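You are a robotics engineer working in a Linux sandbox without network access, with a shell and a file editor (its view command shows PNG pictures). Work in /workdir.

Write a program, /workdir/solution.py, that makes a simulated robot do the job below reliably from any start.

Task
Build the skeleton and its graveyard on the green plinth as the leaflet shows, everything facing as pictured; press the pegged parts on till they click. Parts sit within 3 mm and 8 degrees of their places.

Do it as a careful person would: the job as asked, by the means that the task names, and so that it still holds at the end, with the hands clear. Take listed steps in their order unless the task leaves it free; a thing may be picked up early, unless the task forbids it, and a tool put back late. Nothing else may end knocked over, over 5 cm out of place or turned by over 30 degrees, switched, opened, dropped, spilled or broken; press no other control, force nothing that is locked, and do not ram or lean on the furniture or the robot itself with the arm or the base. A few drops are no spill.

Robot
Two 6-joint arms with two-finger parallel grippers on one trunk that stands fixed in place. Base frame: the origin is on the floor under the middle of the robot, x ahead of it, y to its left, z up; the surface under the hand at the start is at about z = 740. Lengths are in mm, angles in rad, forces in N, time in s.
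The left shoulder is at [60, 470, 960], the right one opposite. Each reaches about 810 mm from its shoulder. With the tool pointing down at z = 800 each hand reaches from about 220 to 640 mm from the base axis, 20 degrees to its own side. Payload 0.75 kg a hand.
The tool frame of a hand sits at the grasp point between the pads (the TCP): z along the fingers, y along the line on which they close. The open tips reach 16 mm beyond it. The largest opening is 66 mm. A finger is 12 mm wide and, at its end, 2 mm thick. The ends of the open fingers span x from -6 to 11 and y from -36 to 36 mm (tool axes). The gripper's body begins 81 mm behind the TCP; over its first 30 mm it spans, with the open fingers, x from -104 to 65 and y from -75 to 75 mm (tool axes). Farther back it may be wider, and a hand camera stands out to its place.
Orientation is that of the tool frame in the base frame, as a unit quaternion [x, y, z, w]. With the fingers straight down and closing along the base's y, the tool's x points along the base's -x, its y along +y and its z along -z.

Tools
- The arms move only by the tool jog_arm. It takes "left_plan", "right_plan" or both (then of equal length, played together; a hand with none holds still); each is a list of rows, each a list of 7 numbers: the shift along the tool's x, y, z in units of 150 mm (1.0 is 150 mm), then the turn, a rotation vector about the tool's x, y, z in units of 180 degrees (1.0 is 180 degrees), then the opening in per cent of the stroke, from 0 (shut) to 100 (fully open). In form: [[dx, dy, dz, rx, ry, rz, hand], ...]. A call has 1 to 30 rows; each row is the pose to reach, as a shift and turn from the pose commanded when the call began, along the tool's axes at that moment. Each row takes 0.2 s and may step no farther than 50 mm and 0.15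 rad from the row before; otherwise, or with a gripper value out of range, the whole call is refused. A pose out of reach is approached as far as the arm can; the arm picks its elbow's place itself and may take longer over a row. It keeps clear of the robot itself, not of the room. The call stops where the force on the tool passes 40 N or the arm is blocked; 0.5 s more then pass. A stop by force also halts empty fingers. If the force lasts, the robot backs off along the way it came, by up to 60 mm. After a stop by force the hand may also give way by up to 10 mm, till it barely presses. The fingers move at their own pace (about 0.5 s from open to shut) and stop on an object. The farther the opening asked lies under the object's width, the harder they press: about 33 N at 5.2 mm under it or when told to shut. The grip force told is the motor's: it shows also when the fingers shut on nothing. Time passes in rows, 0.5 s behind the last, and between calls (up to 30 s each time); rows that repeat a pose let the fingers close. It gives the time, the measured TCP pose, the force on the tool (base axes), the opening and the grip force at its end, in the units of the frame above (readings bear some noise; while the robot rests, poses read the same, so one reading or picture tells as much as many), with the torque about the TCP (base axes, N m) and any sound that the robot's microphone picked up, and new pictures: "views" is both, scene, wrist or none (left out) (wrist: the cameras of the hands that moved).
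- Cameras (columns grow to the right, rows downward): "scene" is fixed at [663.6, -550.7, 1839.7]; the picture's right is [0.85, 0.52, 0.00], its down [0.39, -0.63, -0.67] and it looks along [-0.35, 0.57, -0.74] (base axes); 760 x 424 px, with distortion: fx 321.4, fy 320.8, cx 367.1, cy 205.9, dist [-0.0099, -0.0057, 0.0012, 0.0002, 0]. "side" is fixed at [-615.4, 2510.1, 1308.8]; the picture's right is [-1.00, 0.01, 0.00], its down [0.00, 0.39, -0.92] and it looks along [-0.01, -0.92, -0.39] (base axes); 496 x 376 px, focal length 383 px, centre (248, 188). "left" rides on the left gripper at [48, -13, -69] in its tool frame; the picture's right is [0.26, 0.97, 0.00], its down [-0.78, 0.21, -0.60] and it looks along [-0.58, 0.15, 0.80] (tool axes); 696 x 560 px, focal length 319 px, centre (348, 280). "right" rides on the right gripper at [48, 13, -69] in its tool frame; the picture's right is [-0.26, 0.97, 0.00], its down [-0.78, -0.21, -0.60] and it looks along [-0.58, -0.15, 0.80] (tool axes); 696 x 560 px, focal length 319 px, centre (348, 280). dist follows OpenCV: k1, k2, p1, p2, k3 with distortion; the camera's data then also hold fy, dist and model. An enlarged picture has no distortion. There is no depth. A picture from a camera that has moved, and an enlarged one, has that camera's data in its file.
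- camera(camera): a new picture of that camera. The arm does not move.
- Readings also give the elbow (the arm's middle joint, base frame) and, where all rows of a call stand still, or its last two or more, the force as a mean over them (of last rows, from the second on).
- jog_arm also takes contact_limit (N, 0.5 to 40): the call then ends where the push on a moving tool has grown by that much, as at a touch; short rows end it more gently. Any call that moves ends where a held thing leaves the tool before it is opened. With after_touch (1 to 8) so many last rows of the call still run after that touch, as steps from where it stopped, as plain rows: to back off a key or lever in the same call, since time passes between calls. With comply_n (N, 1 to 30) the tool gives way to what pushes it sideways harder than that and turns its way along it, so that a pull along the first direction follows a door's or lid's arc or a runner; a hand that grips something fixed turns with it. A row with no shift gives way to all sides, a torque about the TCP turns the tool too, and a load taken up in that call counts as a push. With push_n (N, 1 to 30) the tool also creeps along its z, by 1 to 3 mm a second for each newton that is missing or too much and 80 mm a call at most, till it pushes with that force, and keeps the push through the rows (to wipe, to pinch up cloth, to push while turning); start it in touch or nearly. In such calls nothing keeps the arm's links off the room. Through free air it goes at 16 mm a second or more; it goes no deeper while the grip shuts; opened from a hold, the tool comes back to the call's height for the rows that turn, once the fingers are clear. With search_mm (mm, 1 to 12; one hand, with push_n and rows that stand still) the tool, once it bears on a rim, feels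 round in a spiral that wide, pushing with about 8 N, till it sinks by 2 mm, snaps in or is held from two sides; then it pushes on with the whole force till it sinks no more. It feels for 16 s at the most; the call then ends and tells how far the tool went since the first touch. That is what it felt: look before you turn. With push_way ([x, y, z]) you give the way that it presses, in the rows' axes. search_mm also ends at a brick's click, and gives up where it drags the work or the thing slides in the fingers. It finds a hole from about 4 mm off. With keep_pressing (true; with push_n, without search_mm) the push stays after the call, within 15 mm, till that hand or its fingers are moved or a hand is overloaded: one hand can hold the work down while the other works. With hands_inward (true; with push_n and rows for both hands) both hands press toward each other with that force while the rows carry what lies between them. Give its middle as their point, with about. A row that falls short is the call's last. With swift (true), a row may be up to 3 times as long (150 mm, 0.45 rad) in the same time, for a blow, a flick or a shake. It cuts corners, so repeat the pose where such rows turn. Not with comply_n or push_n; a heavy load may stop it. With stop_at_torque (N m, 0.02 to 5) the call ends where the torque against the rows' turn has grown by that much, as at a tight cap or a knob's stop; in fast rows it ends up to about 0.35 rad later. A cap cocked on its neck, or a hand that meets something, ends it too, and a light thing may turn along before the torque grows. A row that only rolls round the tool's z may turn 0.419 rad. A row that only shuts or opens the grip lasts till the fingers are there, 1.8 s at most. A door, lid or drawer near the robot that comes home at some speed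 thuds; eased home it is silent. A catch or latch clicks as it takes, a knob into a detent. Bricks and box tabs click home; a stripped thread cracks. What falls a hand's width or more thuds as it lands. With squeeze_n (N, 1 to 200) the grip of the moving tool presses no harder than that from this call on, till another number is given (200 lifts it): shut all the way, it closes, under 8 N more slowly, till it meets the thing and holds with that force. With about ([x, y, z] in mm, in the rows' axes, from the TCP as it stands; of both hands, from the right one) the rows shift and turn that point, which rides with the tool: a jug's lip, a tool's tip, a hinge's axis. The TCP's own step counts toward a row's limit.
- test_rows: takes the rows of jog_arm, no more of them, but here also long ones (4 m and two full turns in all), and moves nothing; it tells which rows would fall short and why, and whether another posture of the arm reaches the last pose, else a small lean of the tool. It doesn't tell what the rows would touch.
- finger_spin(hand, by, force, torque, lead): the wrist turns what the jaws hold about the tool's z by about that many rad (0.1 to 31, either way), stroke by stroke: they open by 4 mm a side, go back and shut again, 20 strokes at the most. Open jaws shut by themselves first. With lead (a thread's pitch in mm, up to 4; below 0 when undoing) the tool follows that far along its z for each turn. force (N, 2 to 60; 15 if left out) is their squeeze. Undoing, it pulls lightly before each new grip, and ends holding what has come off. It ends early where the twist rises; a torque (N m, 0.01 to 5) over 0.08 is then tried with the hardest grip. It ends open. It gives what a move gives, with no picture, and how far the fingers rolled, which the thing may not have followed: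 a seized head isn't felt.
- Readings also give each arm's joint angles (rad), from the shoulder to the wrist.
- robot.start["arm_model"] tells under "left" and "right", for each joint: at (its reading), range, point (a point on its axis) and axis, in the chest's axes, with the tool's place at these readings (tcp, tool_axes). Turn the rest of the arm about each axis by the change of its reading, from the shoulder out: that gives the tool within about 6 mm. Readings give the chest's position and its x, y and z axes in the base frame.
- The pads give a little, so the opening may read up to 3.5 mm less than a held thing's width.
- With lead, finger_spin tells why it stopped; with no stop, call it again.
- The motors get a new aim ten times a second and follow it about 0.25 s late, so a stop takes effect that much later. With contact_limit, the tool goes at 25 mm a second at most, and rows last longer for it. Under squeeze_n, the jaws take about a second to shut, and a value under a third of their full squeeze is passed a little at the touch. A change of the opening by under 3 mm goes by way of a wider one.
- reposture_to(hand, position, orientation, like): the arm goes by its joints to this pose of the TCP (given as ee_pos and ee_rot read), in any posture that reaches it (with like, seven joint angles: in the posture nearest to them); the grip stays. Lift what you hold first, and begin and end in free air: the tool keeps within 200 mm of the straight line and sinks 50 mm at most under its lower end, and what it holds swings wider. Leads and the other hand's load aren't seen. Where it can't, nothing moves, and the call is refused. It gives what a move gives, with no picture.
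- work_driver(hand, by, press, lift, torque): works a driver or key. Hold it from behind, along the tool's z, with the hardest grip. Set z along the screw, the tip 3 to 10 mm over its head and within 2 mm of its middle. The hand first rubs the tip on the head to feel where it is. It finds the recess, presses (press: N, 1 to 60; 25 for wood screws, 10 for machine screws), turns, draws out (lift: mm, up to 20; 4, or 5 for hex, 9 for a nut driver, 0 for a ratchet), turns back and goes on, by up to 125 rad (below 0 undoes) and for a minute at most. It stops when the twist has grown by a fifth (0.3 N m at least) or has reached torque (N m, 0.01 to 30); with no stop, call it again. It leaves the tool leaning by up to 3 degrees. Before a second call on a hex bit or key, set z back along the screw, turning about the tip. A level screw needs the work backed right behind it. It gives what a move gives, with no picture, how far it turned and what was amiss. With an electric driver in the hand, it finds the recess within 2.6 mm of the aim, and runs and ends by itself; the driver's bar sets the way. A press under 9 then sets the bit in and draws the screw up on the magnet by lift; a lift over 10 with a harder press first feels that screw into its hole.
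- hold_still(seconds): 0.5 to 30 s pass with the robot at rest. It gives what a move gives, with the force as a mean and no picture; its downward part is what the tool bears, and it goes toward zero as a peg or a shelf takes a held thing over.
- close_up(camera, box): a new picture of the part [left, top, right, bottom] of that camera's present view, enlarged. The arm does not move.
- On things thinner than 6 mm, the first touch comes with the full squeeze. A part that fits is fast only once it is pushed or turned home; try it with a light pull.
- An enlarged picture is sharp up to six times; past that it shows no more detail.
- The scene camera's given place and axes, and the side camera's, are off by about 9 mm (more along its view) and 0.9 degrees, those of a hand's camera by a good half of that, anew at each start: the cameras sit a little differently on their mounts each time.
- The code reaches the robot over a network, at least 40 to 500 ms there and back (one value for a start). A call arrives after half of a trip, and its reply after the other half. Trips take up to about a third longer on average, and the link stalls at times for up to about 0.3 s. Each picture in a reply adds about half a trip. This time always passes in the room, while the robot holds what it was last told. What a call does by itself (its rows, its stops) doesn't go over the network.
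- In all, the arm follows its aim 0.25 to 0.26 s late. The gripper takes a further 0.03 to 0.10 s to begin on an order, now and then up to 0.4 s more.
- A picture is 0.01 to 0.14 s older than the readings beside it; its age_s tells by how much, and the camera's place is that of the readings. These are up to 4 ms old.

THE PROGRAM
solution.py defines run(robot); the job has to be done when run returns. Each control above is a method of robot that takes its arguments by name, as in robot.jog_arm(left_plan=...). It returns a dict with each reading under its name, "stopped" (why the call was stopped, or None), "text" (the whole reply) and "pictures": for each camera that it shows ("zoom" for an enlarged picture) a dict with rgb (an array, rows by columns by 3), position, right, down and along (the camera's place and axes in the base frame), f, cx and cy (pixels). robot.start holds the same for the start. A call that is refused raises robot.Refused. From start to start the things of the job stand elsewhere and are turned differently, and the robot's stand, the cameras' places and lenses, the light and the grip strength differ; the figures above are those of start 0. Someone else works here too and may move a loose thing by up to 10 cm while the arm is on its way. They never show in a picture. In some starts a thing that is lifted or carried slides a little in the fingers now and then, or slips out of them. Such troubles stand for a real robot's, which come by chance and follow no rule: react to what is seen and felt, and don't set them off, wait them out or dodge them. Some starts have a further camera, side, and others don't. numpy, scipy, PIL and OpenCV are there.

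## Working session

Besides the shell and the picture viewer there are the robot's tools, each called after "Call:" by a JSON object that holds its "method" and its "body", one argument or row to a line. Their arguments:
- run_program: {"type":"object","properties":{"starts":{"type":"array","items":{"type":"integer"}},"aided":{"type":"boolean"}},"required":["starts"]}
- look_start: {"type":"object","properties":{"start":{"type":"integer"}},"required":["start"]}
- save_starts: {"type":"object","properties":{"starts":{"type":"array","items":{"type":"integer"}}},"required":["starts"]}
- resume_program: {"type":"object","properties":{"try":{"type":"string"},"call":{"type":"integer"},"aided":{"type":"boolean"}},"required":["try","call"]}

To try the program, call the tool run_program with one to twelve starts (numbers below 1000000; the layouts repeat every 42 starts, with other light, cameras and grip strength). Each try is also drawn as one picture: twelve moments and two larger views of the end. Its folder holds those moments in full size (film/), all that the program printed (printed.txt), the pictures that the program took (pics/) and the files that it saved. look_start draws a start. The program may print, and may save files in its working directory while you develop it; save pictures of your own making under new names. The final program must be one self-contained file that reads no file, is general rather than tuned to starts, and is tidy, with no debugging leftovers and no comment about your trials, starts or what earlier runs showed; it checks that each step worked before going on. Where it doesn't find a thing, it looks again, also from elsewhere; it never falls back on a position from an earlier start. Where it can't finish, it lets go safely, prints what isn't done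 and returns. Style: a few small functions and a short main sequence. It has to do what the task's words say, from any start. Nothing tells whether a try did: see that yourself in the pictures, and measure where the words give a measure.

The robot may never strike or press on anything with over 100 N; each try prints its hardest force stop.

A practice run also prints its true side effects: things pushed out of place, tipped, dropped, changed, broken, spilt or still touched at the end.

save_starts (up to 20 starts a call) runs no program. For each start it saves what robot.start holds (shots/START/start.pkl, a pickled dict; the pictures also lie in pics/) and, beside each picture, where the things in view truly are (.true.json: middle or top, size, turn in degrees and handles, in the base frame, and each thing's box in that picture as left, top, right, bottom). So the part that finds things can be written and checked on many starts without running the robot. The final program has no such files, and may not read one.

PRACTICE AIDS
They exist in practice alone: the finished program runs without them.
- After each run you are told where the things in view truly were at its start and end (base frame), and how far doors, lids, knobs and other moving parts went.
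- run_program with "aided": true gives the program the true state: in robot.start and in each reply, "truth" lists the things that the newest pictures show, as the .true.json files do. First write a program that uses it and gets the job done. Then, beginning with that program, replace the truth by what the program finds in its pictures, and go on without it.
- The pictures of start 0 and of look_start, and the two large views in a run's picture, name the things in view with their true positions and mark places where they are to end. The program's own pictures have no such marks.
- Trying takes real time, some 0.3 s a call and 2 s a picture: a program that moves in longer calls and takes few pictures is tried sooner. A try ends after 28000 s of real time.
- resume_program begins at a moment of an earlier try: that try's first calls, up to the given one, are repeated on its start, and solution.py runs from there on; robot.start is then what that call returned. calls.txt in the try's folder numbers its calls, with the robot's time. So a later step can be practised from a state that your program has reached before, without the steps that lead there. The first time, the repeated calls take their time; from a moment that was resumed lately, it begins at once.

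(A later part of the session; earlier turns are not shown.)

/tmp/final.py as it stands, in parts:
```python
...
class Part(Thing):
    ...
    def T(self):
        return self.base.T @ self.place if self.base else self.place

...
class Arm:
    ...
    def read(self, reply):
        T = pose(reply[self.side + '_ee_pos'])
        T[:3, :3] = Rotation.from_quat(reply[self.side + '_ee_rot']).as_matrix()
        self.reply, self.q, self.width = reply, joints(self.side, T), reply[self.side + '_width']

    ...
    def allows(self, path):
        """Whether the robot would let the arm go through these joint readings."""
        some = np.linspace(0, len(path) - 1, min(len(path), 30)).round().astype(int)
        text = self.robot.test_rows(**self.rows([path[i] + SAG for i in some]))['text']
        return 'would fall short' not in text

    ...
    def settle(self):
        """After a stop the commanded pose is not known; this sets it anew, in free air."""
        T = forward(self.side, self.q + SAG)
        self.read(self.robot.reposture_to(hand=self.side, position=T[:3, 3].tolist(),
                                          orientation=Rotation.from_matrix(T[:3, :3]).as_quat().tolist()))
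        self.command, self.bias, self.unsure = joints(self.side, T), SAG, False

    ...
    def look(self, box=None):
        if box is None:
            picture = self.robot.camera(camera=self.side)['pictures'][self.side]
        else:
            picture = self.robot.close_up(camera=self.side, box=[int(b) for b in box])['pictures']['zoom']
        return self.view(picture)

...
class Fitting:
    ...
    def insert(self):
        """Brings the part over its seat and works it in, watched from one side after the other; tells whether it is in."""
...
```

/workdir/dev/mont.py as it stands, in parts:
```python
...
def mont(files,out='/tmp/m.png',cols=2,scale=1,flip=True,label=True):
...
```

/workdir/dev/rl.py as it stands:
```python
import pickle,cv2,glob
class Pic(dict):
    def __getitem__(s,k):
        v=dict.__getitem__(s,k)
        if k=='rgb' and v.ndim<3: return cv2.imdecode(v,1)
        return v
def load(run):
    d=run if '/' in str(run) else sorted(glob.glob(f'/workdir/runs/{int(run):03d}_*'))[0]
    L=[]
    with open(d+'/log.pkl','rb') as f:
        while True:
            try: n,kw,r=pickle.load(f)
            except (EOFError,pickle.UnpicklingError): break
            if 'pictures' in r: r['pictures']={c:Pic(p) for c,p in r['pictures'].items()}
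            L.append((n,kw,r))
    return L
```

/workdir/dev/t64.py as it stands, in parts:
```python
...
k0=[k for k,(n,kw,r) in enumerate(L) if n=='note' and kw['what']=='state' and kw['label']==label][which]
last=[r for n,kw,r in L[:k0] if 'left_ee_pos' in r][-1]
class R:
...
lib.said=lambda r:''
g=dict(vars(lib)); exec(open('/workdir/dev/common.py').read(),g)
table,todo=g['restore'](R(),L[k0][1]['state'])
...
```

```bash
cd /workdir/dev; export OMP_NUM_THREADS=1; cat > t70.py <<'E'
import sys,time; sys.path.insert(0,'/workdir/dev')
from rl import load
g={}; exec(compile(open(sys.argv[2]).read(),'final','exec'),g)
L=[x for x in load('/workdir/runs/'+sys.argv[1].replace('_','_start')) if x[0] not in('note','test_rows')]
lim=int(sys.argv[3])
class R:
    Refused=KeyError
    def __init__(s): s.k=1; s.start=s.last=L[0][2]
    def test_rows(s,**k): return {'text':''}
    def jog_arm(s,**kw):
        if s.k>lim: raise KeyboardInterrupt
        side=[x for x in kw if x.endswith('_plan')][0]
        if L[s.k][0]=='jog_arm' and side in L[s.k][1]: s.last=L[s.k][2]; s.k+=1
        return s.last
    def reposture_to(s,**kw):
        if L[s.k][0]=='reposture_to': s.last=L[s.k][2]; s.k+=1
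        return s.last
    def pic(s,name,camera):
        k0=s.k
        while not(L[s.k][0]==name and L[s.k][1]['camera']==camera):
            if 'left_ee_pos' in L[s.k][2]:
                s.last=L[s.k][2]
                for a in table.arms: a.read(s.last)
            s.k+=1
        if s.k>k0: print('skipped',s.k-k0,'at',k0)
        s.k+=1; return L[s.k-1][2]
    def close_up(s,camera,box): return s.pic('close_up',camera)
    def camera(s,camera): return s.pic('camera',camera)
_f=g['Arm'].follow
def follow(s,path,free=True):
    try: _f(s,path,free)
    except g['Trouble'] as e: print('follow',e)
g['Arm'].follow=follow
table=g['Table'](R()); todo=list(g['STEPS'])
try: g['build'](table,todo)
except KeyboardInterrupt: pass
print(len(todo),[(t,t.T[:2,3].round()) for t in table.things])
E
timeout 560 python t70.py 041_169 /tmp/final.py 230 2>&1 | tail -30 | cut -c1-900
```

```text
follow something held the arm back
follow something held the arm back
The fence is pressed home.
The fence is pressed home.
14 [(plinth, array([309.,   1.])), (tray, array([ 435., -199.])), (gravestone, array([ 483., -162.])), (cross, array([350., -67.])), (candle, array([ 385., -199.])), (fence, array([257.,  67.])), (fence, array([256., -65.])), (rack, array([494., 210.])), (arm, array([488., 153.])), (arm, array([489., 191.])), (leg, array([490., 229.])), (leg, array([490., 266.])), (ribcage, array([350., 308.])), (backbone, array([532., 309.])), (raven, array([339., 147.])), (skull, array([310., 221.])), (pumpkin, array([ 278., -161.])), (pelvis, array([496.,  22.])), (hat, array([500., -50.]))]
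```

```bash
cd /workdir; grep -n "#" /tmp/final.py | cut -c1-190; grep -n "print(\|open(\|log(\|note(" /tmp/final.py | cut -c1-170; tail -45 /tmp/final.py
```

```text
41:# ---------------------------------------------------------------- poses (4 x 4 matrices)
99:# ---------------------------------------------------------------- shapes made of convex solids
274:# ---------------------------------------------------------------- the kit
322:STEPS = [  # the part, what it goes on, and its seat there
329:PACKED = dict(  # what stands in the tray and hangs on the rack
334:PEGGED = ('pumpkin', 'raven', 'pelvis', 'backbone', 'ribcage', 'skull', 'hat')  # these stand about loose, and click on
335:ALIKE = dict(fence=2, cross=2, candle=12, pelvis=2, backbone=4, ribcage=2, hat=12)  # turns that look the same
337:             skull=7, hat=6)  # how far a part slides into its seat
345:        self.seats = [(place, base)] if base else []  # where it has been or is to go, and may have slipped into
382:# ---------------------------------------------------------------- pictures
545:# ---------------------------------------------------------------- the arms
550:STIFFNESS = np.array([43, 265, 227, 10.4, 37.1, 10.4]) * 1000  # N mm / rad
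898:# ---------------------------------------------------------------- learning the arms' errors
993:# ---------------------------------------------------------------- choosing arm, grasp and place
1018:SPARE_GRIPS = dict(  # for parts that have fallen over or stand in a tight place
1034:TOPS = dict(plinth=(13, TOMB), tray=(12,), rack=(40,))  # the heights at which the large things can bear a fallen part
1036:NEIGHBOURS = Shape([box(600, 600, 0, 85)], step=500)  # room kept for what stands beside the mat
1037:LEAFLETS = Shape([np.r_[rim(500, width, -100, (195 + back, 0)), rim(225, width, 400, (332 + back, 0))]  # and for what leans behind it
1040:Grasp = namedtuple('Grasp', 'T width opening cost')  # T is the tool's pose in the part's frame
1041:Hold = namedtuple('Hold', 'cost arm grasp T')  # an arm that can hold a part at the pose T
1217:# ---------------------------------------------------------------- finding things
1219:# how far a pose may be from its guess
1447:# ---------------------------------------------------------------- taking and setting down
1604:# ---------------------------------------------------------------- fitting a part to its seat
1641:        self.anchor = self.part.place  # the pose in the hand that was last made sure of
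1858:# ---------------------------------------------------------------- the job
1813:                print(f'While fitting the {self.part.name}: {trouble}.')
1847:    print(f'The {part.name} has clicked on.' if fitting.pegged and arm.clicked else f'The {part.name} is pressed home.')
1904:            print(f'Trying again after {error!r}.')
1969:        print(f'Stopped by {error!r}. Not built in:', ', '.join(name for name, _, _ in todo))
def fetch(table, part, seats):
    """Gets the part into a hand that can take it to one of the seats, or at least to a handier place."""
    fallen = not upright(part.base.origin if part.base in table.arms else part.T)
    if fallen and not part.base and ferry(table, part, [goal for goal in free_goals(table, part) if upright(goal[0])], 12):
        return
    if fallen and hand_over(table, part, seats):
        return
    put_down_loads(table)
    limit = 5 if part.name in PEGGED and part not in table.ferried else np.inf
    plan = table.plan(part, [] if fallen else seat_grasps(part), [(T, 0) for T in seats], limit)
    if plan:
        return take(table, part, *plan)
    table.ferried.append(part)
    if table.ferried.count(part) % 3 == 0 or not ferry(table, part, free_goals(table, part)):
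        make_room(table, part)


def add_part(table, part, base, seat):
    """Takes the next step toward the part's seat on the base; tells whether it is there."""
    if part.base in table.arms and part.base.goal is not None:
        fit_in(table, part.base, base, seat)
    elif part.base is not base:
        fetch(table, part, part.alike(base.T @ seat))
    return part.base is base


def build(table, todo):
    insist(table, survey)
    insist(table, bring_plinth)
    while todo:
        name, base, seat = todo[0]
        part = next(part for part in table.named(name) if part.stack[-1].name != 'plinth')
        insist(table, add_part, part, table.named(base)[0], seat)
        todo.pop(0)


def run(robot):
    table, todo = Table(robot), list(STEPS)
    try:
        build(table, todo)
    except Exception as error:
        print(f'Stopped by {error!r}. Not built in:', ', '.join(name for name, _, _ in todo))
    for step in (clear_hands, put_down_loads, clear_hands):
        with suppress(Trouble, robot.Refused):
            step(table)
```

```bash
cd /workdir; cp /tmp/final.py solution.py; python -m py_compile solution.py && rm -rf __pycache__; cp -r src old/src9; cp solution.py old/final_042.py; wc -l solution.py
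```

```text
1972 solution.py
```

Call:
{"method": "run_program", "body": {
  "starts": [181,182,183,184,185,186,187,188,189,190,191,192],
  "aided": false
}}

```text
start 181: the program ran to its end; ended at 2207 s after 1221 calls; force stops 0; side effects: none; picture: runs/042_start181/film.png
truly, at the start (base frame, mm): graveyard plinth middle [394.0, -99.0, 771.0], turned 85.0 degrees; gravestone middle [486.0, -260.0, 776.0], turned -90.0 degrees; grave cross middle [486.0, -336.0, 779.0], turned -90.0 degrees; picket fence middle [431.0, -260.0, 766.0], turned -90.0 degrees; picket fence middle [431.0, -336.0, 766.0], turned -90.0 degrees; toy candle middle [388.0, -298.0, 770.0], turned -90.0 degrees; leg bone middle [464.0, 169.0, 767.0], turned 180.0 degrees; arm bone middle [465.0, 93.0, 768.0], turned 180.0 degrees; leg bone middle [464.0, 131.0, 767.0], turned 180.0 degrees; arm bone middle [465.0, 55.0, 768.0], turned 180.0 degrees; grinning pumpkin middle [546.0, -393.0, 755.0], turned 149.0 degrees; raven middle [213.0, -282.0, 757.0], turned -20.0 degrees; pelvis middle [244.0, 187.0, 753.0], turned 156.0 degrees; backbone middle [404.0, 243.0, 758.0], turned -85.0 degrees; ribcage middle [336.0, 100.0, 765.0], turned 16.0 degrees; grinning skull middle [521.0, -44.0, 773.0], turned -174.0 degrees
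truly, at the end (base frame, mm): graveyard plinth middle [311.0, 3.0, 771.0], turned -90.0 degrees; gravestone middle [353.0, 69.0, 777.0], turned -90.0 degrees; grave cross middle [354.0, -63.0, 780.0], turned -90.0 degrees; picket fence middle [258.0, 69.0, 767.0], turned 90.0 degrees; picket fence middle [259.0, -64.0, 767.0], turned -90.0 degrees; leg bone middle [289.0, -12.0, 781.0], turned -180.0 degrees; arm bone middle [311.0, -31.0, 869.0], turned -180.0 degrees; leg bone middle [289.0, 18.0, 781.0], turned 180.0 degrees; arm bone middle [311.0, 37.0, 869.0], turned -180.0 degrees; grinning pumpkin middle [304.0, 69.0, 768.0], turned -90.0 degrees; backbone middle [337.0, 3.0, 829.0], turned 180.0 degrees; ribcage middle [337.0, 3.0, 865.0], turned -90.0 degrees; grinning skull middle [337.0, 3.0, 917.0], turned -89.0 degrees; top hat middle [339.0, 3.0, 956.0], turned 165.0 degrees; spider leg middle [338.0, 310.0, 772.0], turned -90.0 degrees; spider leg middle [380.0, 310.0, 772.0], turned -90.0 degrees
The fence is pressed home.
The fence is pressed home.
The cross is pressed home.
The gravestone is pressed home.
The candle is pressed home.
The pumpkin has clicked on.
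The raven has clicked on.
The pelvis has clicked on.
The leg is pressed home.
The leg is pressed home.
The backbone has clicked on.
The ribcage has clicked on.
The arm is pressed home.
The arm is pressed home.
The skull has clicked on.
The hat has clicked on.

start 182: the program ran to its end; ended at 1982 s after 1117 calls; force stops 0; side effects: none; picture: runs/042_start182/film.png
truly, at the start (base frame, mm): graveyard plinth middle [457.0, -106.0, 771.0], turned -104.0 degrees; gravestone middle [536.0, -260.0, 776.0], turned -90.0 degrees; grave cross middle [536.0, -336.0, 779.0], turned -90.0 degrees; picket fence middle [481.0, -260.0, 766.0], turned -90.0 degrees; picket fence middle [481.0, -336.0, 766.0], turned -90.0 degrees; toy candle middle [438.0, -298.0, 770.0], turned -90.0 degrees; leg bone middle [514.0, 169.0, 767.0], turned 180.0 degrees; arm bone middle [515.0, 93.0, 768.0], turned 180.0 degrees; leg bone middle [514.0, 131.0, 767.0], turned 180.0 degrees; arm bone middle [515.0, 55.0, 768.0], turned 180.0 degrees; grinning pumpkin middle [314.0, -201.0, 755.0], turned 176.0 degrees; raven middle [294.0, -393.0, 757.0], turned 46.0 degrees; pelvis middle [342.0, 116.0, 753.0], turned 86.0 degrees; backbone middle [344.0, 168.0, 758.0], turned -1.0 degrees; ribcage middle [274.0, 214.0, 765.0], turned 66.0 degrees; grinning skull middle [405.0, 52.0, 773.0], turned 126.0 degrees
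truly, at the end (base frame, mm): graveyard plinth middle [299.0, -6.0, 771.0], turned -91.0 degrees; gravestone middle [342.0, 59.0, 777.0], turned -91.0 degrees; grave cross middle [341.0, -73.0, 780.0], turned -91.0 degrees; picket fence middle [248.0, 60.0, 767.0], turned 89.0 degrees; picket fence middle [247.0, -72.0, 767.0], turned -91.0 degrees; toy candle middle [293.0, -73.0, 771.0], turned 178.0 degrees; leg bone middle [278.0, -21.0, 781.0], turned 179.0 degrees; arm bone middle [299.0, -40.0, 869.0], turned 179.0 degrees; leg bone middle [278.0, 9.0, 781.0], turned 179.0 degrees; arm bone middle [300.0, 28.0, 869.0], turned 179.0 degrees; grinning pumpkin middle [294.0, 60.0, 768.0], turned -91.0 degrees; raven middle [342.0, 56.0, 822.0], turned -91.0 degrees; pelvis middle [325.0, -7.0, 807.0], turned -91.0 degrees; backbone middle [325.0, -7.0, 829.0], turned -91.0 degrees; ribcage middle [325.0, -7.0, 865.0], turned -91.0 degrees; grinning skull middle [326.0, -7.0, 917.0], turned -91.0 degrees
The fence is pressed home.
The fence is pressed home.
The cross is pressed home.
The gravestone is pressed home.
The candle is pressed home.
The pumpkin has clicked on.
The raven has clicked on.
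The pelvis has clicked on.
The leg is pressed home.
The leg is pressed home.
The backbone has clicked on.
The ribcage has clicked on.
The arm is pressed home.
The arm is pressed home.
The skull has clicked on.
The hat has clicked on.

start 183: the program ran to its end; ended at 2197 s after 1136 calls; force stops 0; side effects: none; picture: runs/042_start183/film.png
truly, at the start (base frame, mm): graveyard plinth middle [397.0, -74.0, 771.0], turned -92.0 degrees; gravestone middle [486.0, -260.0, 776.0], turned -90.0 degrees; grave cross middle [486.0, -336.0, 779.0], turned -90.0 degrees; picket fence middle [431.0, -260.0, 766.0], turned -90.0 degrees; picket fence middle [431.0, -336.0, 766.0], turned -90.0 degrees; toy candle middle [388.0, -298.0, 770.0], turned -90.0 degrees; leg bone middle [464.0, 169.0, 767.0], turned 180.0 degrees; arm bone middle [465.0, 93.0, 768.0], turned 180.0 degrees; leg bone middle [464.0, 131.0, 767.0], turned 180.0 degrees; arm bone middle [465.0, 55.0, 768.0], turned 180.0 degrees; grinning pumpkin middle [256.0, -49.0, 755.0], turned 104.0 degrees; raven middle [534.0, -73.0, 757.0], turned -116.0 degrees; pelvis middle [258.0, -121.0, 753.0], turned -115.0 degrees; backbone middle [608.0, 198.0, 758.0], turned -74.0 degrees; ribcage middle [272.0, 101.0, 765.0], turned 112.0 degrees; grinning skull middle [365.0, 192.0, 773.0], turned 152.0 degrees
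truly, at the end (base frame, mm): graveyard plinth middle [306.0, 2.0, 771.0], turned -90.0 degrees; gravestone middle [348.0, 68.0, 777.0], turned -90.0 degrees; grave cross middle [347.0, -65.0, 780.0], turned -90.0 degrees; picket fence middle [254.0, 68.0, 767.0], turned 90.0 degrees; picket fence middle [253.0, -64.0, 767.0], turned -90.0 degrees; toy candle middle [299.0, -65.0, 771.0], turned 180.0 degrees; leg bone middle [283.0, -13.0, 781.0], turned 180.0 degrees; arm bone middle [305.0, -32.0, 869.0], turned 179.0 degrees; leg bone middle [284.0, 17.0, 781.0], turned 180.0 degrees; arm bone middle [306.0, 36.0, 869.0], turned 179.0 degrees; grinning pumpkin middle [300.0, 68.0, 768.0], turned -91.0 degrees; raven middle [348.0, 65.0, 822.0], turned -91.0 degrees; pelvis middle [332.0, 2.0, 807.0], turned 89.0 degrees; backbone middle [331.0, 2.0, 829.0], turned 179.0 degrees; ribcage middle [331.0, 2.0, 865.0], turned 89.0 degrees; grinning skull middle [332.0, 2.0, 917.0], turned -90.0 degrees
The fence is pressed home.
The fence is pressed home.
The cross is pressed home.
The gravestone is pressed home.
The candle is pressed home.
The pumpkin has clicked on.
The raven has clicked on.
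The pelvis has clicked on.
The leg is pressed home.
The leg is pressed home.
The backbone has clicked on.
The ribcage has clicked on.
The arm is pressed home.
The arm is pressed home.
The skull has clicked on.
The hat has clicked on.

start 184: the program ran to its end; ended at 2212 s after 1207 calls; force stops 0; side effects: none; picture: runs/042_start184/film.png
truly, at the start (base frame, mm): graveyard plinth middle [495.0, -104.0, 771.0], turned -95.0 degrees; gravestone middle [536.0, -260.0, 776.0], turned -90.0 degrees; grave cross middle [536.0, -336.0, 779.0], turned -90.0 degrees; picket fence middle [481.0, -260.0, 766.0], turned -90.0 degrees; picket fence middle [481.0, -336.0, 766.0], turned -90.0 degrees; toy candle middle [438.0, -298.0, 770.0], turned -90.0 degrees; leg bone middle [514.0, 169.0, 767.0], turned 180.0 degrees; arm bone middle [515.0, 93.0, 768.0], turned 180.0 degrees; leg bone middle [514.0, 131.0, 767.0], turned 180.0 degrees; arm bone middle [515.0, 55.0, 768.0], turned 180.0 degrees; grinning pumpkin middle [340.0, -209.0, 755.0], turned -137.0 degrees; raven middle [359.0, -131.0, 757.0], turned 111.0 degrees; pelvis middle [286.0, -23.0, 753.0], turned -61.0 degrees; backbone middle [541.0, 26.0, 758.0], turned -92.0 degrees; ribcage middle [252.0, 71.0, 765.0], turned -80.0 degrees; grinning skull middle [430.0, 94.0, 773.0], turned 43.0 degrees
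truly, at the end (base frame, mm): graveyard plinth middle [305.0, 0.0, 771.0], turned -91.0 degrees; gravestone middle [348.0, 65.0, 777.0], turned -91.0 degrees; grave cross middle [346.0, -67.0, 780.0], turned -91.0 degrees; picket fence middle [254.0, 67.0, 767.0], turned 89.0 degrees; picket fence middle [251.0, -66.0, 767.0], turned -91.0 degrees; toy candle middle [298.0, -67.0, 771.0], turned -180.0 degrees; leg bone middle [283.0, -15.0, 781.0], turned 179.0 degrees; arm bone middle [304.0, -35.0, 869.0], turned 179.0 degrees; leg bone middle [283.0, 15.0, 781.0], turned 179.0 degrees; arm bone middle [306.0, 33.0, 869.0], turned 179.0 degrees; grinning pumpkin middle [300.0, 66.0, 768.0], turned -91.0 degrees; raven middle [348.0, 62.0, 822.0], turned -92.0 degrees; pelvis middle [331.0, -1.0, 807.0], turned -91.0 degrees; backbone middle [331.0, -1.0, 829.0], turned 179.0 degrees; ribcage middle [331.0, -1.0, 865.0], turned -91.0 degrees; grinning skull middle [331.0, -1.0, 917.0], turned -91.0 degrees
The fence is pressed home.
The fence is pressed home.
The cross is pressed home.
The gravestone is pressed home.
The candle is pressed home.
The pumpkin has clicked on.
The raven has clicked on.
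The pelvis has clicked on.
The leg is pressed home.
The leg is pressed home.
The backbone has clicked on.
The ribcage has clicked on.
The arm is pressed home.
The arm is pressed home.
The skull has clicked on.
The hat has clicked on.

start 185: the program ran to its end; ended at 2263 s after 1321 calls; force stops 0; side effects: none; picture: runs/042_start185/film.png
truly, at the start (base frame, mm): graveyard plinth middle [404.0, -114.0, 771.0], turned 89.0 degrees; gravestone middle [486.0, -260.0, 776.0], turned -90.0 degrees; grave cross middle [486.0, -336.0, 779.0], turned -90.0 degrees; picket fence middle [431.0, -260.0, 766.0], turned -90.0 degrees; picket fence middle [431.0, -336.0, 766.0], turned -90.0 degrees; toy candle middle [388.0, -298.0, 770.0], turned -90.0 degrees; leg bone middle [464.0, 169.0, 767.0], turned 180.0 degrees; arm bone middle [465.0, 93.0, 768.0], turned 180.0 degrees; leg bone middle [464.0, 131.0, 767.0], turned 180.0 degrees; arm bone middle [465.0, 55.0, 768.0], turned 180.0 degrees; grinning pumpkin middle [547.0, -400.0, 755.0], turned 153.0 degrees; raven middle [218.0, -44.0, 757.0], turned -70.0 degrees; pelvis middle [233.0, 121.0, 753.0], turned -18.0 degrees; backbone middle [447.0, 234.0, 758.0], turned 10.0 degrees; ribcage middle [270.0, 192.0, 765.0], turned 31.0 degrees; grinning skull middle [377.0, 68.0, 773.0], turned -107.0 degrees
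truly, at the end (base frame, mm): graveyard plinth middle [311.0, 0.0, 771.0], turned -89.0 degrees; gravestone middle [352.0, 66.0, 777.0], turned -89.0 degrees; grave cross middle [355.0, -65.0, 780.0], turned -89.0 degrees; picket fence middle [258.0, 65.0, 767.0], turned 91.0 degrees; picket fence middle [261.0, -67.0, 767.0], turned -89.0 degrees; toy candle middle [307.0, -67.0, 771.0], turned 180.0 degrees; leg bone middle [290.0, -16.0, 781.0], turned -179.0 degrees; arm bone middle [312.0, -34.0, 869.0], turned -179.0 degrees; leg bone middle [289.0, 14.0, 781.0], turned -179.0 degrees; arm bone middle [311.0, 34.0, 869.0], turned -179.0 degrees; grinning pumpkin middle [304.0, 65.0, 768.0], turned -89.0 degrees; raven middle [352.0, 63.0, 822.0], turned -89.0 degrees; pelvis middle [337.0, 0.0, 807.0], turned -89.0 degrees; backbone middle [337.0, 0.0, 829.0], turned -88.0 degrees; ribcage middle [337.0, 0.0, 865.0], turned -89.0 degrees; grinning skull middle [338.0, 0.0, 917.0], turned -89.0 degrees
The fence is pressed home.
The fence is pressed home.
The cross is pressed home.
The gravestone is pressed home.
The candle is pressed home.
The pumpkin has clicked on.
The raven has clicked on.
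The pelvis has clicked on.
The leg is pressed home.
The leg is pressed home.
The backbone has clicked on.
The ribcage has clicked on.
The arm is pressed home.
The arm is pressed home.
The skull has clicked on.
The hat has clicked on.

start 186: the program ran to its end; ended at 2153 s after 1162 calls; force stops 0; side effects: none; picture: runs/042_start186/film.png
truly, at the start (base frame, mm): graveyard plinth middle [532.0, -88.0, 771.0], turned -99.0 degrees; gravestone middle [536.0, -260.0, 776.0], turned -90.0 degrees; grave cross middle [536.0, -336.0, 779.0], turned -90.0 degrees; picket fence middle [481.0, -260.0, 766.0], turned -90.0 degrees; picket fence middle [481.0, -336.0, 766.0], turned -90.0 degrees; toy candle middle [438.0, -298.0, 770.0], turned -90.0 degrees; leg bone middle [514.0, 169.0, 767.0], turned 180.0 degrees; arm bone middle [515.0, 93.0, 768.0], turned 180.0 degrees; leg bone middle [514.0, 131.0, 767.0], turned 180.0 degrees; arm bone middle [515.0, 55.0, 768.0], turned 180.0 degrees; grinning pumpkin middle [344.0, -204.0, 755.0], turned -177.0 degrees; raven middle [286.0, -151.0, 757.0], turned 179.0 degrees; pelvis middle [374.0, -58.0, 753.0], turned 150.0 degrees; backbone middle [590.0, 176.0, 758.0], turned 112.0 degrees; ribcage middle [346.0, 207.0, 765.0], turned -22.0 degrees; grinning skull middle [362.0, 113.0, 773.0], turned -103.0 degrees
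truly, at the end (base frame, mm): graveyard plinth middle [305.0, 0.0, 771.0], turned -90.0 degrees; gravestone middle [348.0, 66.0, 777.0], turned -90.0 degrees; grave cross middle [348.0, -66.0, 780.0], turned -90.0 degrees; picket fence middle [253.0, 66.0, 767.0], turned 90.0 degrees; picket fence middle [253.0, -66.0, 767.0], turned -90.0 degrees; leg bone middle [284.0, -14.0, 781.0], turned 180.0 degrees; arm bone middle [305.0, -33.0, 869.0], turned 180.0 degrees; leg bone middle [284.0, 16.0, 781.0], turned 179.0 degrees; arm bone middle [306.0, 35.0, 869.0], turned 180.0 degrees; grinning pumpkin middle [299.0, 66.0, 768.0], turned -90.0 degrees; backbone middle [331.0, 0.0, 829.0], turned 0.0 degrees; ribcage middle [331.0, 0.0, 865.0], turned -90.0 degrees; grinning skull middle [332.0, 0.0, 917.0], turned -91.0 degrees; top hat middle [333.0, 0.0, 956.0], turned 124.0 degrees; spider leg middle [388.0, 310.0, 772.0], turned -90.0 degrees; spider abdomen middle [296.0, 405.0, 761.0], turned -110.0 degrees
The fence is pressed home.
The fence is pressed home.
The cross is pressed home.
The gravestone is pressed home.
The candle is pressed home.
The pumpkin has clicked on.
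The raven has clicked on.
The pelvis has clicked on.
The leg is pressed home.
The leg is pressed home.
The backbone has clicked on.
The ribcage has clicked on.
The arm is pressed home.
The arm is pressed home.
The skull has clicked on.
The hat has clicked on.

start 187: the program ran to its end; ended at 1948 s after 1108 calls; force stops 0; side effects: none; picture: runs/042_start187/film.png
truly, at the start (base frame, mm): graveyard plinth middle [405.0, -118.0, 771.0], turned -81.0 degrees; gravestone middle [486.0, -260.0, 776.0], turned -90.0 degrees; grave cross middle [486.0, -336.0, 779.0], turned -90.0 degrees; picket fence middle [431.0, -260.0, 766.0], turned -90.0 degrees; picket fence middle [431.0, -336.0, 766.0], turned -90.0 degrees; toy candle middle [388.0, -298.0, 770.0], turned -90.0 degrees; leg bone middle [464.0, 169.0, 767.0], turned 180.0 degrees; arm bone middle [465.0, 93.0, 768.0], turned 180.0 degrees; leg bone middle [464.0, 131.0, 767.0], turned -180.0 degrees; arm bone middle [465.0, 55.0, 768.0], turned 180.0 degrees; grinning pumpkin middle [301.0, -413.0, 755.0], turned 108.0 degrees; raven middle [198.0, -145.0, 757.0], turned -144.0 degrees; pelvis middle [366.0, 31.0, 753.0], turned 73.0 degrees; backbone middle [409.0, 201.0, 758.0], turned 178.0 degrees; ribcage middle [267.0, 94.0, 765.0], turned -104.0 degrees; grinning skull middle [539.0, -105.0, 773.0], turned -37.0 degrees
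truly, at the end (base frame, mm): graveyard plinth middle [310.0, 1.0, 771.0], turned -91.0 degrees; gravestone middle [354.0, 66.0, 777.0], turned -91.0 degrees; grave cross middle [351.0, -66.0, 780.0], turned -91.0 degrees; picket fence middle [259.0, 68.0, 767.0], turned 89.0 degrees; picket fence middle [257.0, -65.0, 767.0], turned -91.0 degrees; toy candle middle [303.0, -65.0, 771.0], turned -178.0 degrees; leg bone middle [288.0, -13.0, 781.0], turned 178.0 degrees; arm bone middle [310.0, -33.0, 869.0], turned 178.0 degrees; leg bone middle [289.0, 16.0, 781.0], turned 179.0 degrees; arm bone middle [311.0, 35.0, 869.0], turned 178.0 degrees; grinning pumpkin middle [305.0, 67.0, 768.0], turned -91.0 degrees; raven middle [354.0, 63.0, 822.0], turned -91.0 degrees; pelvis middle [336.0, 0.0, 807.0], turned -91.0 degrees; backbone middle [336.0, 0.0, 829.0], turned 89.0 degrees; ribcage middle [336.0, 0.0, 865.0], turned 88.0 degrees; grinning skull middle [337.0, 0.0, 917.0], turned -91.0 degrees
The fence is pressed home.
The fence is pressed home.
The cross is pressed home.
The gravestone is pressed home.
The candle is pressed home.
The pumpkin has clicked on.
The raven has clicked on.
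The pelvis has clicked on.
The leg is pressed home.
The leg is pressed home.
The backbone has clicked on.
The ribcage has clicked on.
The arm is pressed home.
The arm is pressed home.
The skull has clicked on.
The hat has clicked on.

start 188: the program ran to its end; ended at 2323 s after 1130 calls; force stops 0; side effects: none; picture: runs/042_start188/film.png
truly, at the start (base frame, mm): graveyard plinth middle [394.0, -19.0, 771.0], turned -88.0 degrees; gravestone middle [486.0, -210.0, 776.0], turned -90.0 degrees; grave cross middle [486.0, -286.0, 779.0], turned -90.0 degrees; picket fence middle [431.0, -210.0, 766.0], turned -90.0 degrees; picket fence middle [431.0, -286.0, 766.0], turned -90.0 degrees; toy candle middle [388.0, -248.0, 770.0], turned -90.0 degrees; leg bone middle [464.0, 219.0, 767.0], turned 180.0 degrees; arm bone middle [465.0, 143.0, 768.0], turned 180.0 degrees; leg bone middle [464.0, 181.0, 767.0], turned -180.0 degrees; arm bone middle [465.0, 105.0, 768.0], turned 180.0 degrees; grinning pumpkin middle [526.0, -367.0, 755.0], turned -16.0 degrees; raven middle [501.0, -145.0, 757.0], turned -120.0 degrees; pelvis middle [283.0, 47.0, 753.0], turned 54.0 degrees; backbone middle [371.0, 224.0, 758.0], turned 10.0 degrees; ribcage middle [228.0, 258.0, 765.0], turned -96.0 degrees; grinning skull middle [514.0, 16.0, 773.0], turned 67.0 degrees
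truly, at the end (base frame, mm): graveyard plinth middle [305.0, -7.0, 771.0], turned -90.0 degrees; gravestone middle [348.0, 59.0, 777.0], turned -90.0 degrees; grave cross middle [347.0, -73.0, 780.0], turned -90.0 degrees; picket fence middle [253.0, 60.0, 767.0], turned 90.0 degrees; picket fence middle [253.0, -73.0, 767.0], turned -90.0 degrees; toy candle middle [299.0, -73.0, 771.0], turned -179.0 degrees; leg bone middle [283.0, -21.0, 781.0], turned 180.0 degrees; arm bone middle [305.0, -41.0, 869.0], turned 180.0 degrees; leg bone middle [283.0, 8.0, 781.0], turned 180.0 degrees; arm bone middle [305.0, 27.0, 869.0], turned 180.0 degrees; grinning pumpkin middle [299.0, 59.0, 768.0], turned -90.0 degrees; pelvis middle [331.0, -7.0, 807.0], turned -91.0 degrees; ribcage middle [331.0, -7.0, 865.0], turned 90.0 degrees; grinning skull middle [332.0, -7.0, 917.0], turned -90.0 degrees; top hat middle [333.0, -7.0, 956.0], turned -175.0 degrees; spider leg middle [338.0, 360.0, 772.0], turned -90.0 degrees
The fence is pressed home.
The fence is pressed home.
The cross is pressed home.
The gravestone is pressed home.
The candle is pressed home.
The pumpkin has clicked on.
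The raven has clicked on.
The pelvis has clicked on.
The leg is pressed home.
The leg is pressed home.
The backbone has clicked on.
The ribcage has clicked on.
The arm is pressed home.
The arm is pressed home.
The skull has clicked on.
The hat has clicked on.

start 189: the program ran to its end; ended at 2607 s after 1335 calls; force stops 0; side effects: none; picture: runs/042_start189/film.png
truly, at the start (base frame, mm): graveyard plinth middle [472.0, -108.0, 771.0], turned -88.0 degrees; gravestone middle [536.0, -260.0, 776.0], turned -90.0 degrees; grave cross middle [536.0, -336.0, 779.0], turned -90.0 degrees; picket fence middle [481.0, -260.0, 766.0], turned -90.0 degrees; toy candle middle [438.0, -298.0, 770.0], turned -90.0 degrees; leg bone middle [514.0, 169.0, 767.0], turned 180.0 degrees; arm bone middle [515.0, 93.0, 768.0], turned 180.0 degrees; leg bone middle [514.0, 131.0, 767.0], turned 180.0 degrees; arm bone middle [515.0, 55.0, 768.0], turned 180.0 degrees; grinning pumpkin middle [281.0, -269.0, 755.0], turned -67.0 degrees; raven middle [308.0, -119.0, 757.0], turned 164.0 degrees; pelvis middle [307.0, 136.0, 753.0], turned 43.0 degrees; backbone middle [591.0, -2.0, 758.0], turned -144.0 degrees; ribcage middle [280.0, 229.0, 765.0], turned 63.0 degrees; grinning skull middle [322.0, 28.0, 773.0], turned 87.0 degrees; top hat middle [351.0, -169.0, 753.0], turned 93.0 degrees
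truly, at the end (base frame, mm): graveyard plinth middle [294.0, 0.0, 771.0], turned -89.0 degrees; gravestone middle [335.0, 68.0, 777.0], turned -88.0 degrees; grave cross middle [338.0, -65.0, 780.0], turned -89.0 degrees; picket fence middle [240.0, 65.0, 767.0], turned 91.0 degrees; picket fence middle [244.0, -67.0, 767.0], turned -88.0 degrees; toy candle middle [290.0, -66.0, 771.0], turned -175.0 degrees; leg bone middle [273.0, -15.0, 781.0], turned -179.0 degrees; arm bone middle [295.0, -34.0, 869.0], turned -179.0 degrees; leg bone middle [272.0, 15.0, 781.0], turned -179.0 degrees; arm bone middle [294.0, 34.0, 869.0], turned -179.0 degrees; grinning pumpkin middle [287.0, 66.0, 768.0], turned -89.0 degrees; raven middle [335.0, 64.0, 822.0], turned -89.0 degrees; pelvis middle [320.0, 1.0, 807.0], turned 92.0 degrees; backbone middle [320.0, 1.0, 829.0], turned 91.0 degrees; ribcage middle [320.0, 1.0, 865.0], turned -89.0 degrees; grinning skull middle [321.0, 1.0, 917.0], turned -88.0 degrees
The fence is pressed home.
The fence is pressed home.
The cross is pressed home.
The gravestone is pressed home.
The candle is pressed home.
The pumpkin has clicked on.
The raven has clicked on.
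The pelvis has clicked on.
The leg is pressed home.
The leg is pressed home.
The backbone has clicked on.
The ribcage has clicked on.
The arm is pressed home.
The arm is pressed home.
Trying again after Lost(skull).
Trying again after Lost(skull).
Trying again after Lost(skull).
Trying again after Lost(skull).
Trying again after Lost(skull).
The skull has clicked on.
The hat has clicked on.

start 190: the program ran to its end; ended at 2411 s after 1162 calls; force stops 0; side effects: none; picture: runs/042_start190/film.png
truly, at the start (base frame, mm): graveyard plinth middle [376.0, -114.0, 771.0], turned 103.0 degrees; gravestone middle [486.0, -260.0, 776.0], turned -90.0 degrees; grave cross middle [486.0, -336.0, 779.0], turned -90.0 degrees; picket fence middle [431.0, -260.0, 766.0], turned -90.0 degrees; picket fence middle [431.0, -336.0, 766.0], turned -90.0 degrees; toy candle middle [388.0, -298.0, 770.0], turned -90.0 degrees; leg bone middle [464.0, 169.0, 767.0], turned 180.0 degrees; arm bone middle [465.0, 93.0, 768.0], turned 180.0 degrees; leg bone middle [464.0, 131.0, 767.0], turned 180.0 degrees; arm bone middle [465.0, 55.0, 768.0], turned 180.0 degrees; grinning pumpkin middle [253.0, -238.0, 755.0], turned 151.0 degrees; raven middle [243.0, -98.0, 757.0], turned 175.0 degrees; pelvis middle [374.0, 57.0, 753.0], turned 1.0 degrees; backbone middle [491.0, -87.0, 758.0], turned -134.0 degrees; ribcage middle [273.0, 75.0, 765.0], turned -51.0 degrees; grinning skull middle [386.0, 160.0, 773.0], turned 167.0 degrees
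truly, at the end (base frame, mm): graveyard plinth middle [304.0, 2.0, 771.0], turned -90.0 degrees; gravestone middle [346.0, 68.0, 777.0], turned -90.0 degrees; grave cross middle [346.0, -64.0, 780.0], turned -90.0 degrees; picket fence middle [251.0, 68.0, 767.0], turned 90.0 degrees; picket fence middle [252.0, -65.0, 767.0], turned -90.0 degrees; leg bone middle [282.0, -13.0, 781.0], turned 180.0 degrees; arm bone middle [304.0, -32.0, 869.0], turned -180.0 degrees; leg bone middle [282.0, 17.0, 781.0], turned -180.0 degrees; arm bone middle [304.0, 36.0, 869.0], turned -180.0 degrees; raven middle [346.0, 65.0, 822.0], turned -90.0 degrees; pelvis middle [330.0, 2.0, 807.0], turned -90.0 degrees; backbone middle [330.0, 2.0, 829.0], turned -179.0 degrees; ribcage middle [329.0, 2.0, 865.0], turned -90.0 degrees; grinning skull middle [330.0, 2.0, 917.0], turned -90.0 degrees; top hat middle [331.0, 2.0, 956.0], turned 147.0 degrees; spider leg middle [338.0, 310.0, 772.0], turned -90.0 degrees
The fence is pressed home.
The fence is pressed home.
The cross is pressed home.
The gravestone is pressed home.
The candle is pressed home.
The pumpkin has clicked on.
The raven has clicked on.
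The pelvis has clicked on.
The leg is pressed home.
The leg is pressed home.
The backbone has clicked on.
The ribcage has clicked on.
The arm is pressed home.
The arm is pressed home.
The skull has clicked on.
The hat has clicked on.

start 191: the program ran to its end; ended at 2210 s after 1178 calls; force stops 0; side effects: none; picture: runs/042_start191/film.png
truly, at the start (base frame, mm): graveyard plinth middle [409.0, -81.0, 771.0], turned -85.0 degrees; gravestone middle [486.0, -260.0, 776.0], turned -90.0 degrees; grave cross middle [486.0, -336.0, 779.0], turned -90.0 degrees; picket fence middle [431.0, -260.0, 766.0], turned -90.0 degrees; picket fence middle [431.0, -336.0, 766.0], turned -90.0 degrees; toy candle middle [388.0, -298.0, 770.0], turned -90.0 degrees; leg bone middle [464.0, 169.0, 767.0], turned 180.0 degrees; arm bone middle [465.0, 93.0, 768.0], turned 180.0 degrees; leg bone middle [464.0, 131.0, 767.0], turned 180.0 degrees; arm bone middle [465.0, 55.0, 768.0], turned 180.0 degrees; grinning pumpkin middle [550.0, -344.0, 755.0], turned -180.0 degrees; raven middle [248.0, -333.0, 757.0], turned -50.0 degrees; pelvis middle [280.0, 113.0, 753.0], turned 77.0 degrees; backbone middle [270.0, 181.0, 758.0], turned -6.0 degrees; ribcage middle [375.0, 103.0, 765.0], turned -71.0 degrees; grinning skull middle [528.0, -125.0, 773.0], turned -24.0 degrees
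truly, at the end (base frame, mm): graveyard plinth middle [306.0, -10.0, 771.0], turned -90.0 degrees; gravestone middle [348.0, 57.0, 777.0], turned -90.0 degrees; grave cross middle [349.0, -76.0, 780.0], turned -90.0 degrees; picket fence middle [253.0, 56.0, 767.0], turned 90.0 degrees; picket fence middle [254.0, -76.0, 767.0], turned -90.0 degrees; toy candle middle [301.0, -76.0, 771.0], turned -178.0 degrees; leg bone middle [285.0, -25.0, 781.0], turned -179.0 degrees; arm bone middle [307.0, -44.0, 869.0], turned -179.0 degrees; leg bone middle [284.0, 4.0, 781.0], turned -178.0 degrees; arm bone middle [306.0, 24.0, 869.0], turned -179.0 degrees; grinning pumpkin middle [300.0, 56.0, 768.0], turned -91.0 degrees; raven middle [348.0, 54.0, 822.0], turned -90.0 degrees; pelvis middle [332.0, -10.0, 807.0], turned -89.0 degrees; backbone middle [332.0, -10.0, 829.0], turned -89.0 degrees; ribcage middle [332.0, -10.0, 865.0], turned -89.0 degrees; grinning skull middle [333.0, -10.0, 917.0], turned -89.0 degrees
The fence is pressed home.
The fence is pressed home.
The cross is pressed home.
The gravestone is pressed home.
The candle is pressed home.
Trying again after Lost(pumpkin).
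The pumpkin has clicked on.
The raven has clicked on.
The pelvis has clicked on.
The leg is pressed home.
The leg is pressed home.
The backbone has clicked on.
The ribcage has clicked on.
The arm is pressed home.
The arm is pressed home.
The skull has clicked on.
The hat has clicked on.

start 192: the program ran to its end; ended at 2789 s after 1334 calls; force stops 1, the hardest at 43 N; side effects: none; picture: runs/042_start192/film.png
truly, at the start (base frame, mm): graveyard plinth middle [310.0, -193.0, 771.0], turned -1.0 degrees; gravestone middle [486.0, -360.0, 776.0], turned -90.0 degrees; grave cross middle [486.0, -436.0, 779.0], turned -90.0 degrees; picket fence middle [431.0, -360.0, 766.0], turned -90.0 degrees; picket fence middle [431.0, -436.0, 766.0], turned -90.0 degrees; toy candle middle [388.0, -398.0, 770.0], turned -90.0 degrees; leg bone middle [464.0, 69.0, 767.0], turned 180.0 degrees; arm bone middle [465.0, -7.0, 768.0], turned 180.0 degrees; leg bone middle [464.0, 31.0, 767.0], turned -180.0 degrees; arm bone middle [465.0, -45.0, 768.0], turned 180.0 degrees; grinning pumpkin middle [546.0, -511.0, 755.0], turned 90.0 degrees; raven middle [271.0, -34.0, 757.0], turned 73.0 degrees; pelvis middle [246.0, 76.0, 753.0], turned -67.0 degrees; backbone middle [366.0, 143.0, 758.0], turned -18.0 degrees; ribcage middle [535.0, 158.0, 765.0], turned 121.0 degrees; grinning skull middle [347.0, 42.0, 773.0], turned 72.0 degrees
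truly, at the end (base frame, mm): graveyard plinth middle [308.0, -4.0, 771.0], turned -90.0 degrees; gravestone middle [350.0, 62.0, 777.0], turned -90.0 degrees; grave cross middle [349.0, -70.0, 780.0], turned -90.0 degrees; picket fence middle [256.0, 62.0, 767.0], turned 89.0 degrees; picket fence middle [255.0, -70.0, 767.0], turned -90.0 degrees; toy candle middle [301.0, -70.0, 771.0], turned -177.0 degrees; leg bone middle [286.0, -18.0, 781.0], turned 179.0 degrees; arm bone middle [308.0, -38.0, 869.0], turned 180.0 degrees; leg bone middle [286.0, 11.0, 781.0], turned -180.0 degrees; arm bone middle [308.0, 30.0, 869.0], turned 180.0 degrees; grinning pumpkin middle [302.0, 62.0, 768.0], turned -91.0 degrees; raven middle [350.0, 58.0, 822.0], turned -91.0 degrees; pelvis middle [334.0, -4.0, 807.0], turned -91.0 degrees; ribcage middle [334.0, -4.0, 865.0], turned 90.0 degrees; grinning skull middle [334.0, -4.0, 917.0], turned -90.0 degrees; top hat middle [335.0, -4.0, 956.0], turned -26.0 degrees
Trying again after Lost(skull).
Trying again after Trouble('stopped in row 9 (right hand): the held thing left the tool; the commanded pose is now the measured one').
The fence is pressed home.
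The fence is pressed home.
The cross is pressed home.
The gravestone is pressed home.
The candle is pressed home.
The pumpkin has clicked on.
The raven has clicked on.
The pelvis has clicked on.
The leg is pressed home.
The leg is pressed home.
The backbone has clicked on.
The ribcage has clicked on.
The arm is pressed home.
The arm is pressed home.
Trying again after Lost(skull).
Trying again after Trouble('stopped in row 5 (left hand): the force on the tool passed its limit at 43 N (the readings are from after the stop); the commanded pose is now the measured one').
The skull has clicked on.
The hat has clicked on.
```

```bash
cd /workdir; ls runs/042_start181 runs/042_start181/film; ls runs/042_start181/pics | tail -12; cat dev/mont.py
```

```text
runs/042_start181:
calls.txt
film
film.png
pics
printed.txt
solution.py

runs/042_start181/film:
00_0s.png
01_48s.png
02_107s.png
03_205s.png
04_331s.png
05_512s.png
06_780s.png
07_964s.png
08_1191s.png
09_1467s.png
10_1807s.png
11_2207s.png
984_zoom.json
984_zoom.png
985_zoom.json
985_zoom.png
990_zoom.json
990_zoom.png
991_zoom.json
991_zoom.png
996_zoom.json
996_zoom.png
997_zoom.json
997_zoom.png
import sys,cv2,numpy as np,os
def mont(files,out='/tmp/m.png',cols=2,scale=1,flip=True,label=True):
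    ims=[]
    for f in files:
        im=cv2.imread(f) if isinstance(f,str) else f
        if flip: im=im[::-1,::-1].copy()
        if scale!=1: im=cv2.resize(im,None,fx=scale,fy=scale,interpolation=cv2.INTER_AREA if scale<1 else cv2.INTER_CUBIC)
        if label and isinstance(f,str): cv2.putText(im,os.path.basename(f)[:-4],(4,16),0,0.5,(255,0,255),1)
        ims.append(im)
    h=max(i.shape[0] for i in ims); w=max(i.shape[1] for i in ims)
    rows=(len(ims)+cols-1)//cols
    M=np.zeros((rows*h,cols*w,3),np.uint8)
    for k,i in enumerate(ims): M[k//cols*h:k//cols*h+i.shape[0],k%cols*w:k%cols*w+i.shape[1]]=i
    cv2.imwrite(out,M)
if __name__=='__main__':
    mont(sys.argv[4:],cols=int(sys.argv[1]),scale=float(sys.argv[2]),flip=sys.argv[3]=='1')
```

View /workdir/runs/042_start192/film.png

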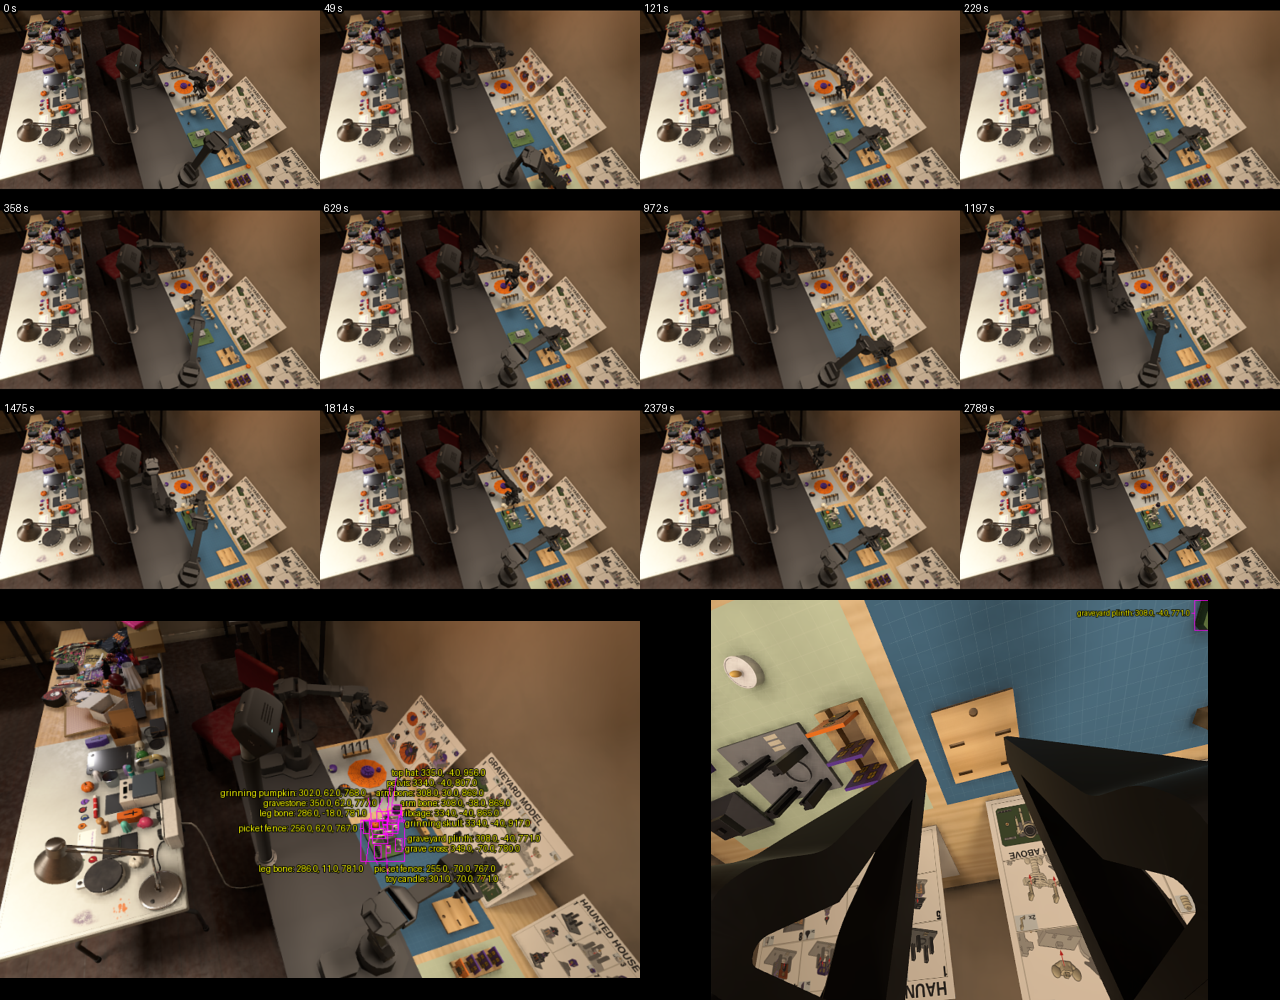

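```bash
cd /workdir/dev; export OMP_NUM_THREADS=1; cat > fin2.py <<'E'
import sys,glob,os,json,cv2,numpy as np
from mont import mont
run,back=sys.argv[1],int(sys.argv[2])
ims=[]
for d in sorted(glob.glob(f'/workdir/runs/{run}_*')):
    fs=sorted(glob.glob(d+'/pics/*.png'),key=lambda f:int(os.path.basename(f).split('_')[0]))
    f=fs[-back]; im=cv2.imread(f); j=json.load(open(f[:-4]+'.json'))
    j=j.get('camera',j) if isinstance(j.get('camera',None),dict) else j
    r,dn=np.array(j['right']),np.array(j['down'])
    ang=np.degrees(np.arctan2(r[2],-dn[2]))
    h,w=im.shape[:2]; M=cv2.getRotationMatrix2D((w/2,h/2),ang,0.62); M[:,2]+=np.array([400-w,400-h])/2
    im=cv2.warpAffine(im,M,(400,400),flags=cv2.INTER_AREA)
    cv2.putText(im,d[-3:],(4,20),0,0.7,(255,0,255),2); ims.append(im)
mont(ims,cols=4,flip=False)
E
rm -f /tmp/m.png; python fin2.py 042 2; ls -la /tmp/m.png
```

```text
-rw-r--r-- 1 agent agent 2396640 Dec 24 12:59 /tmp/m.png
```

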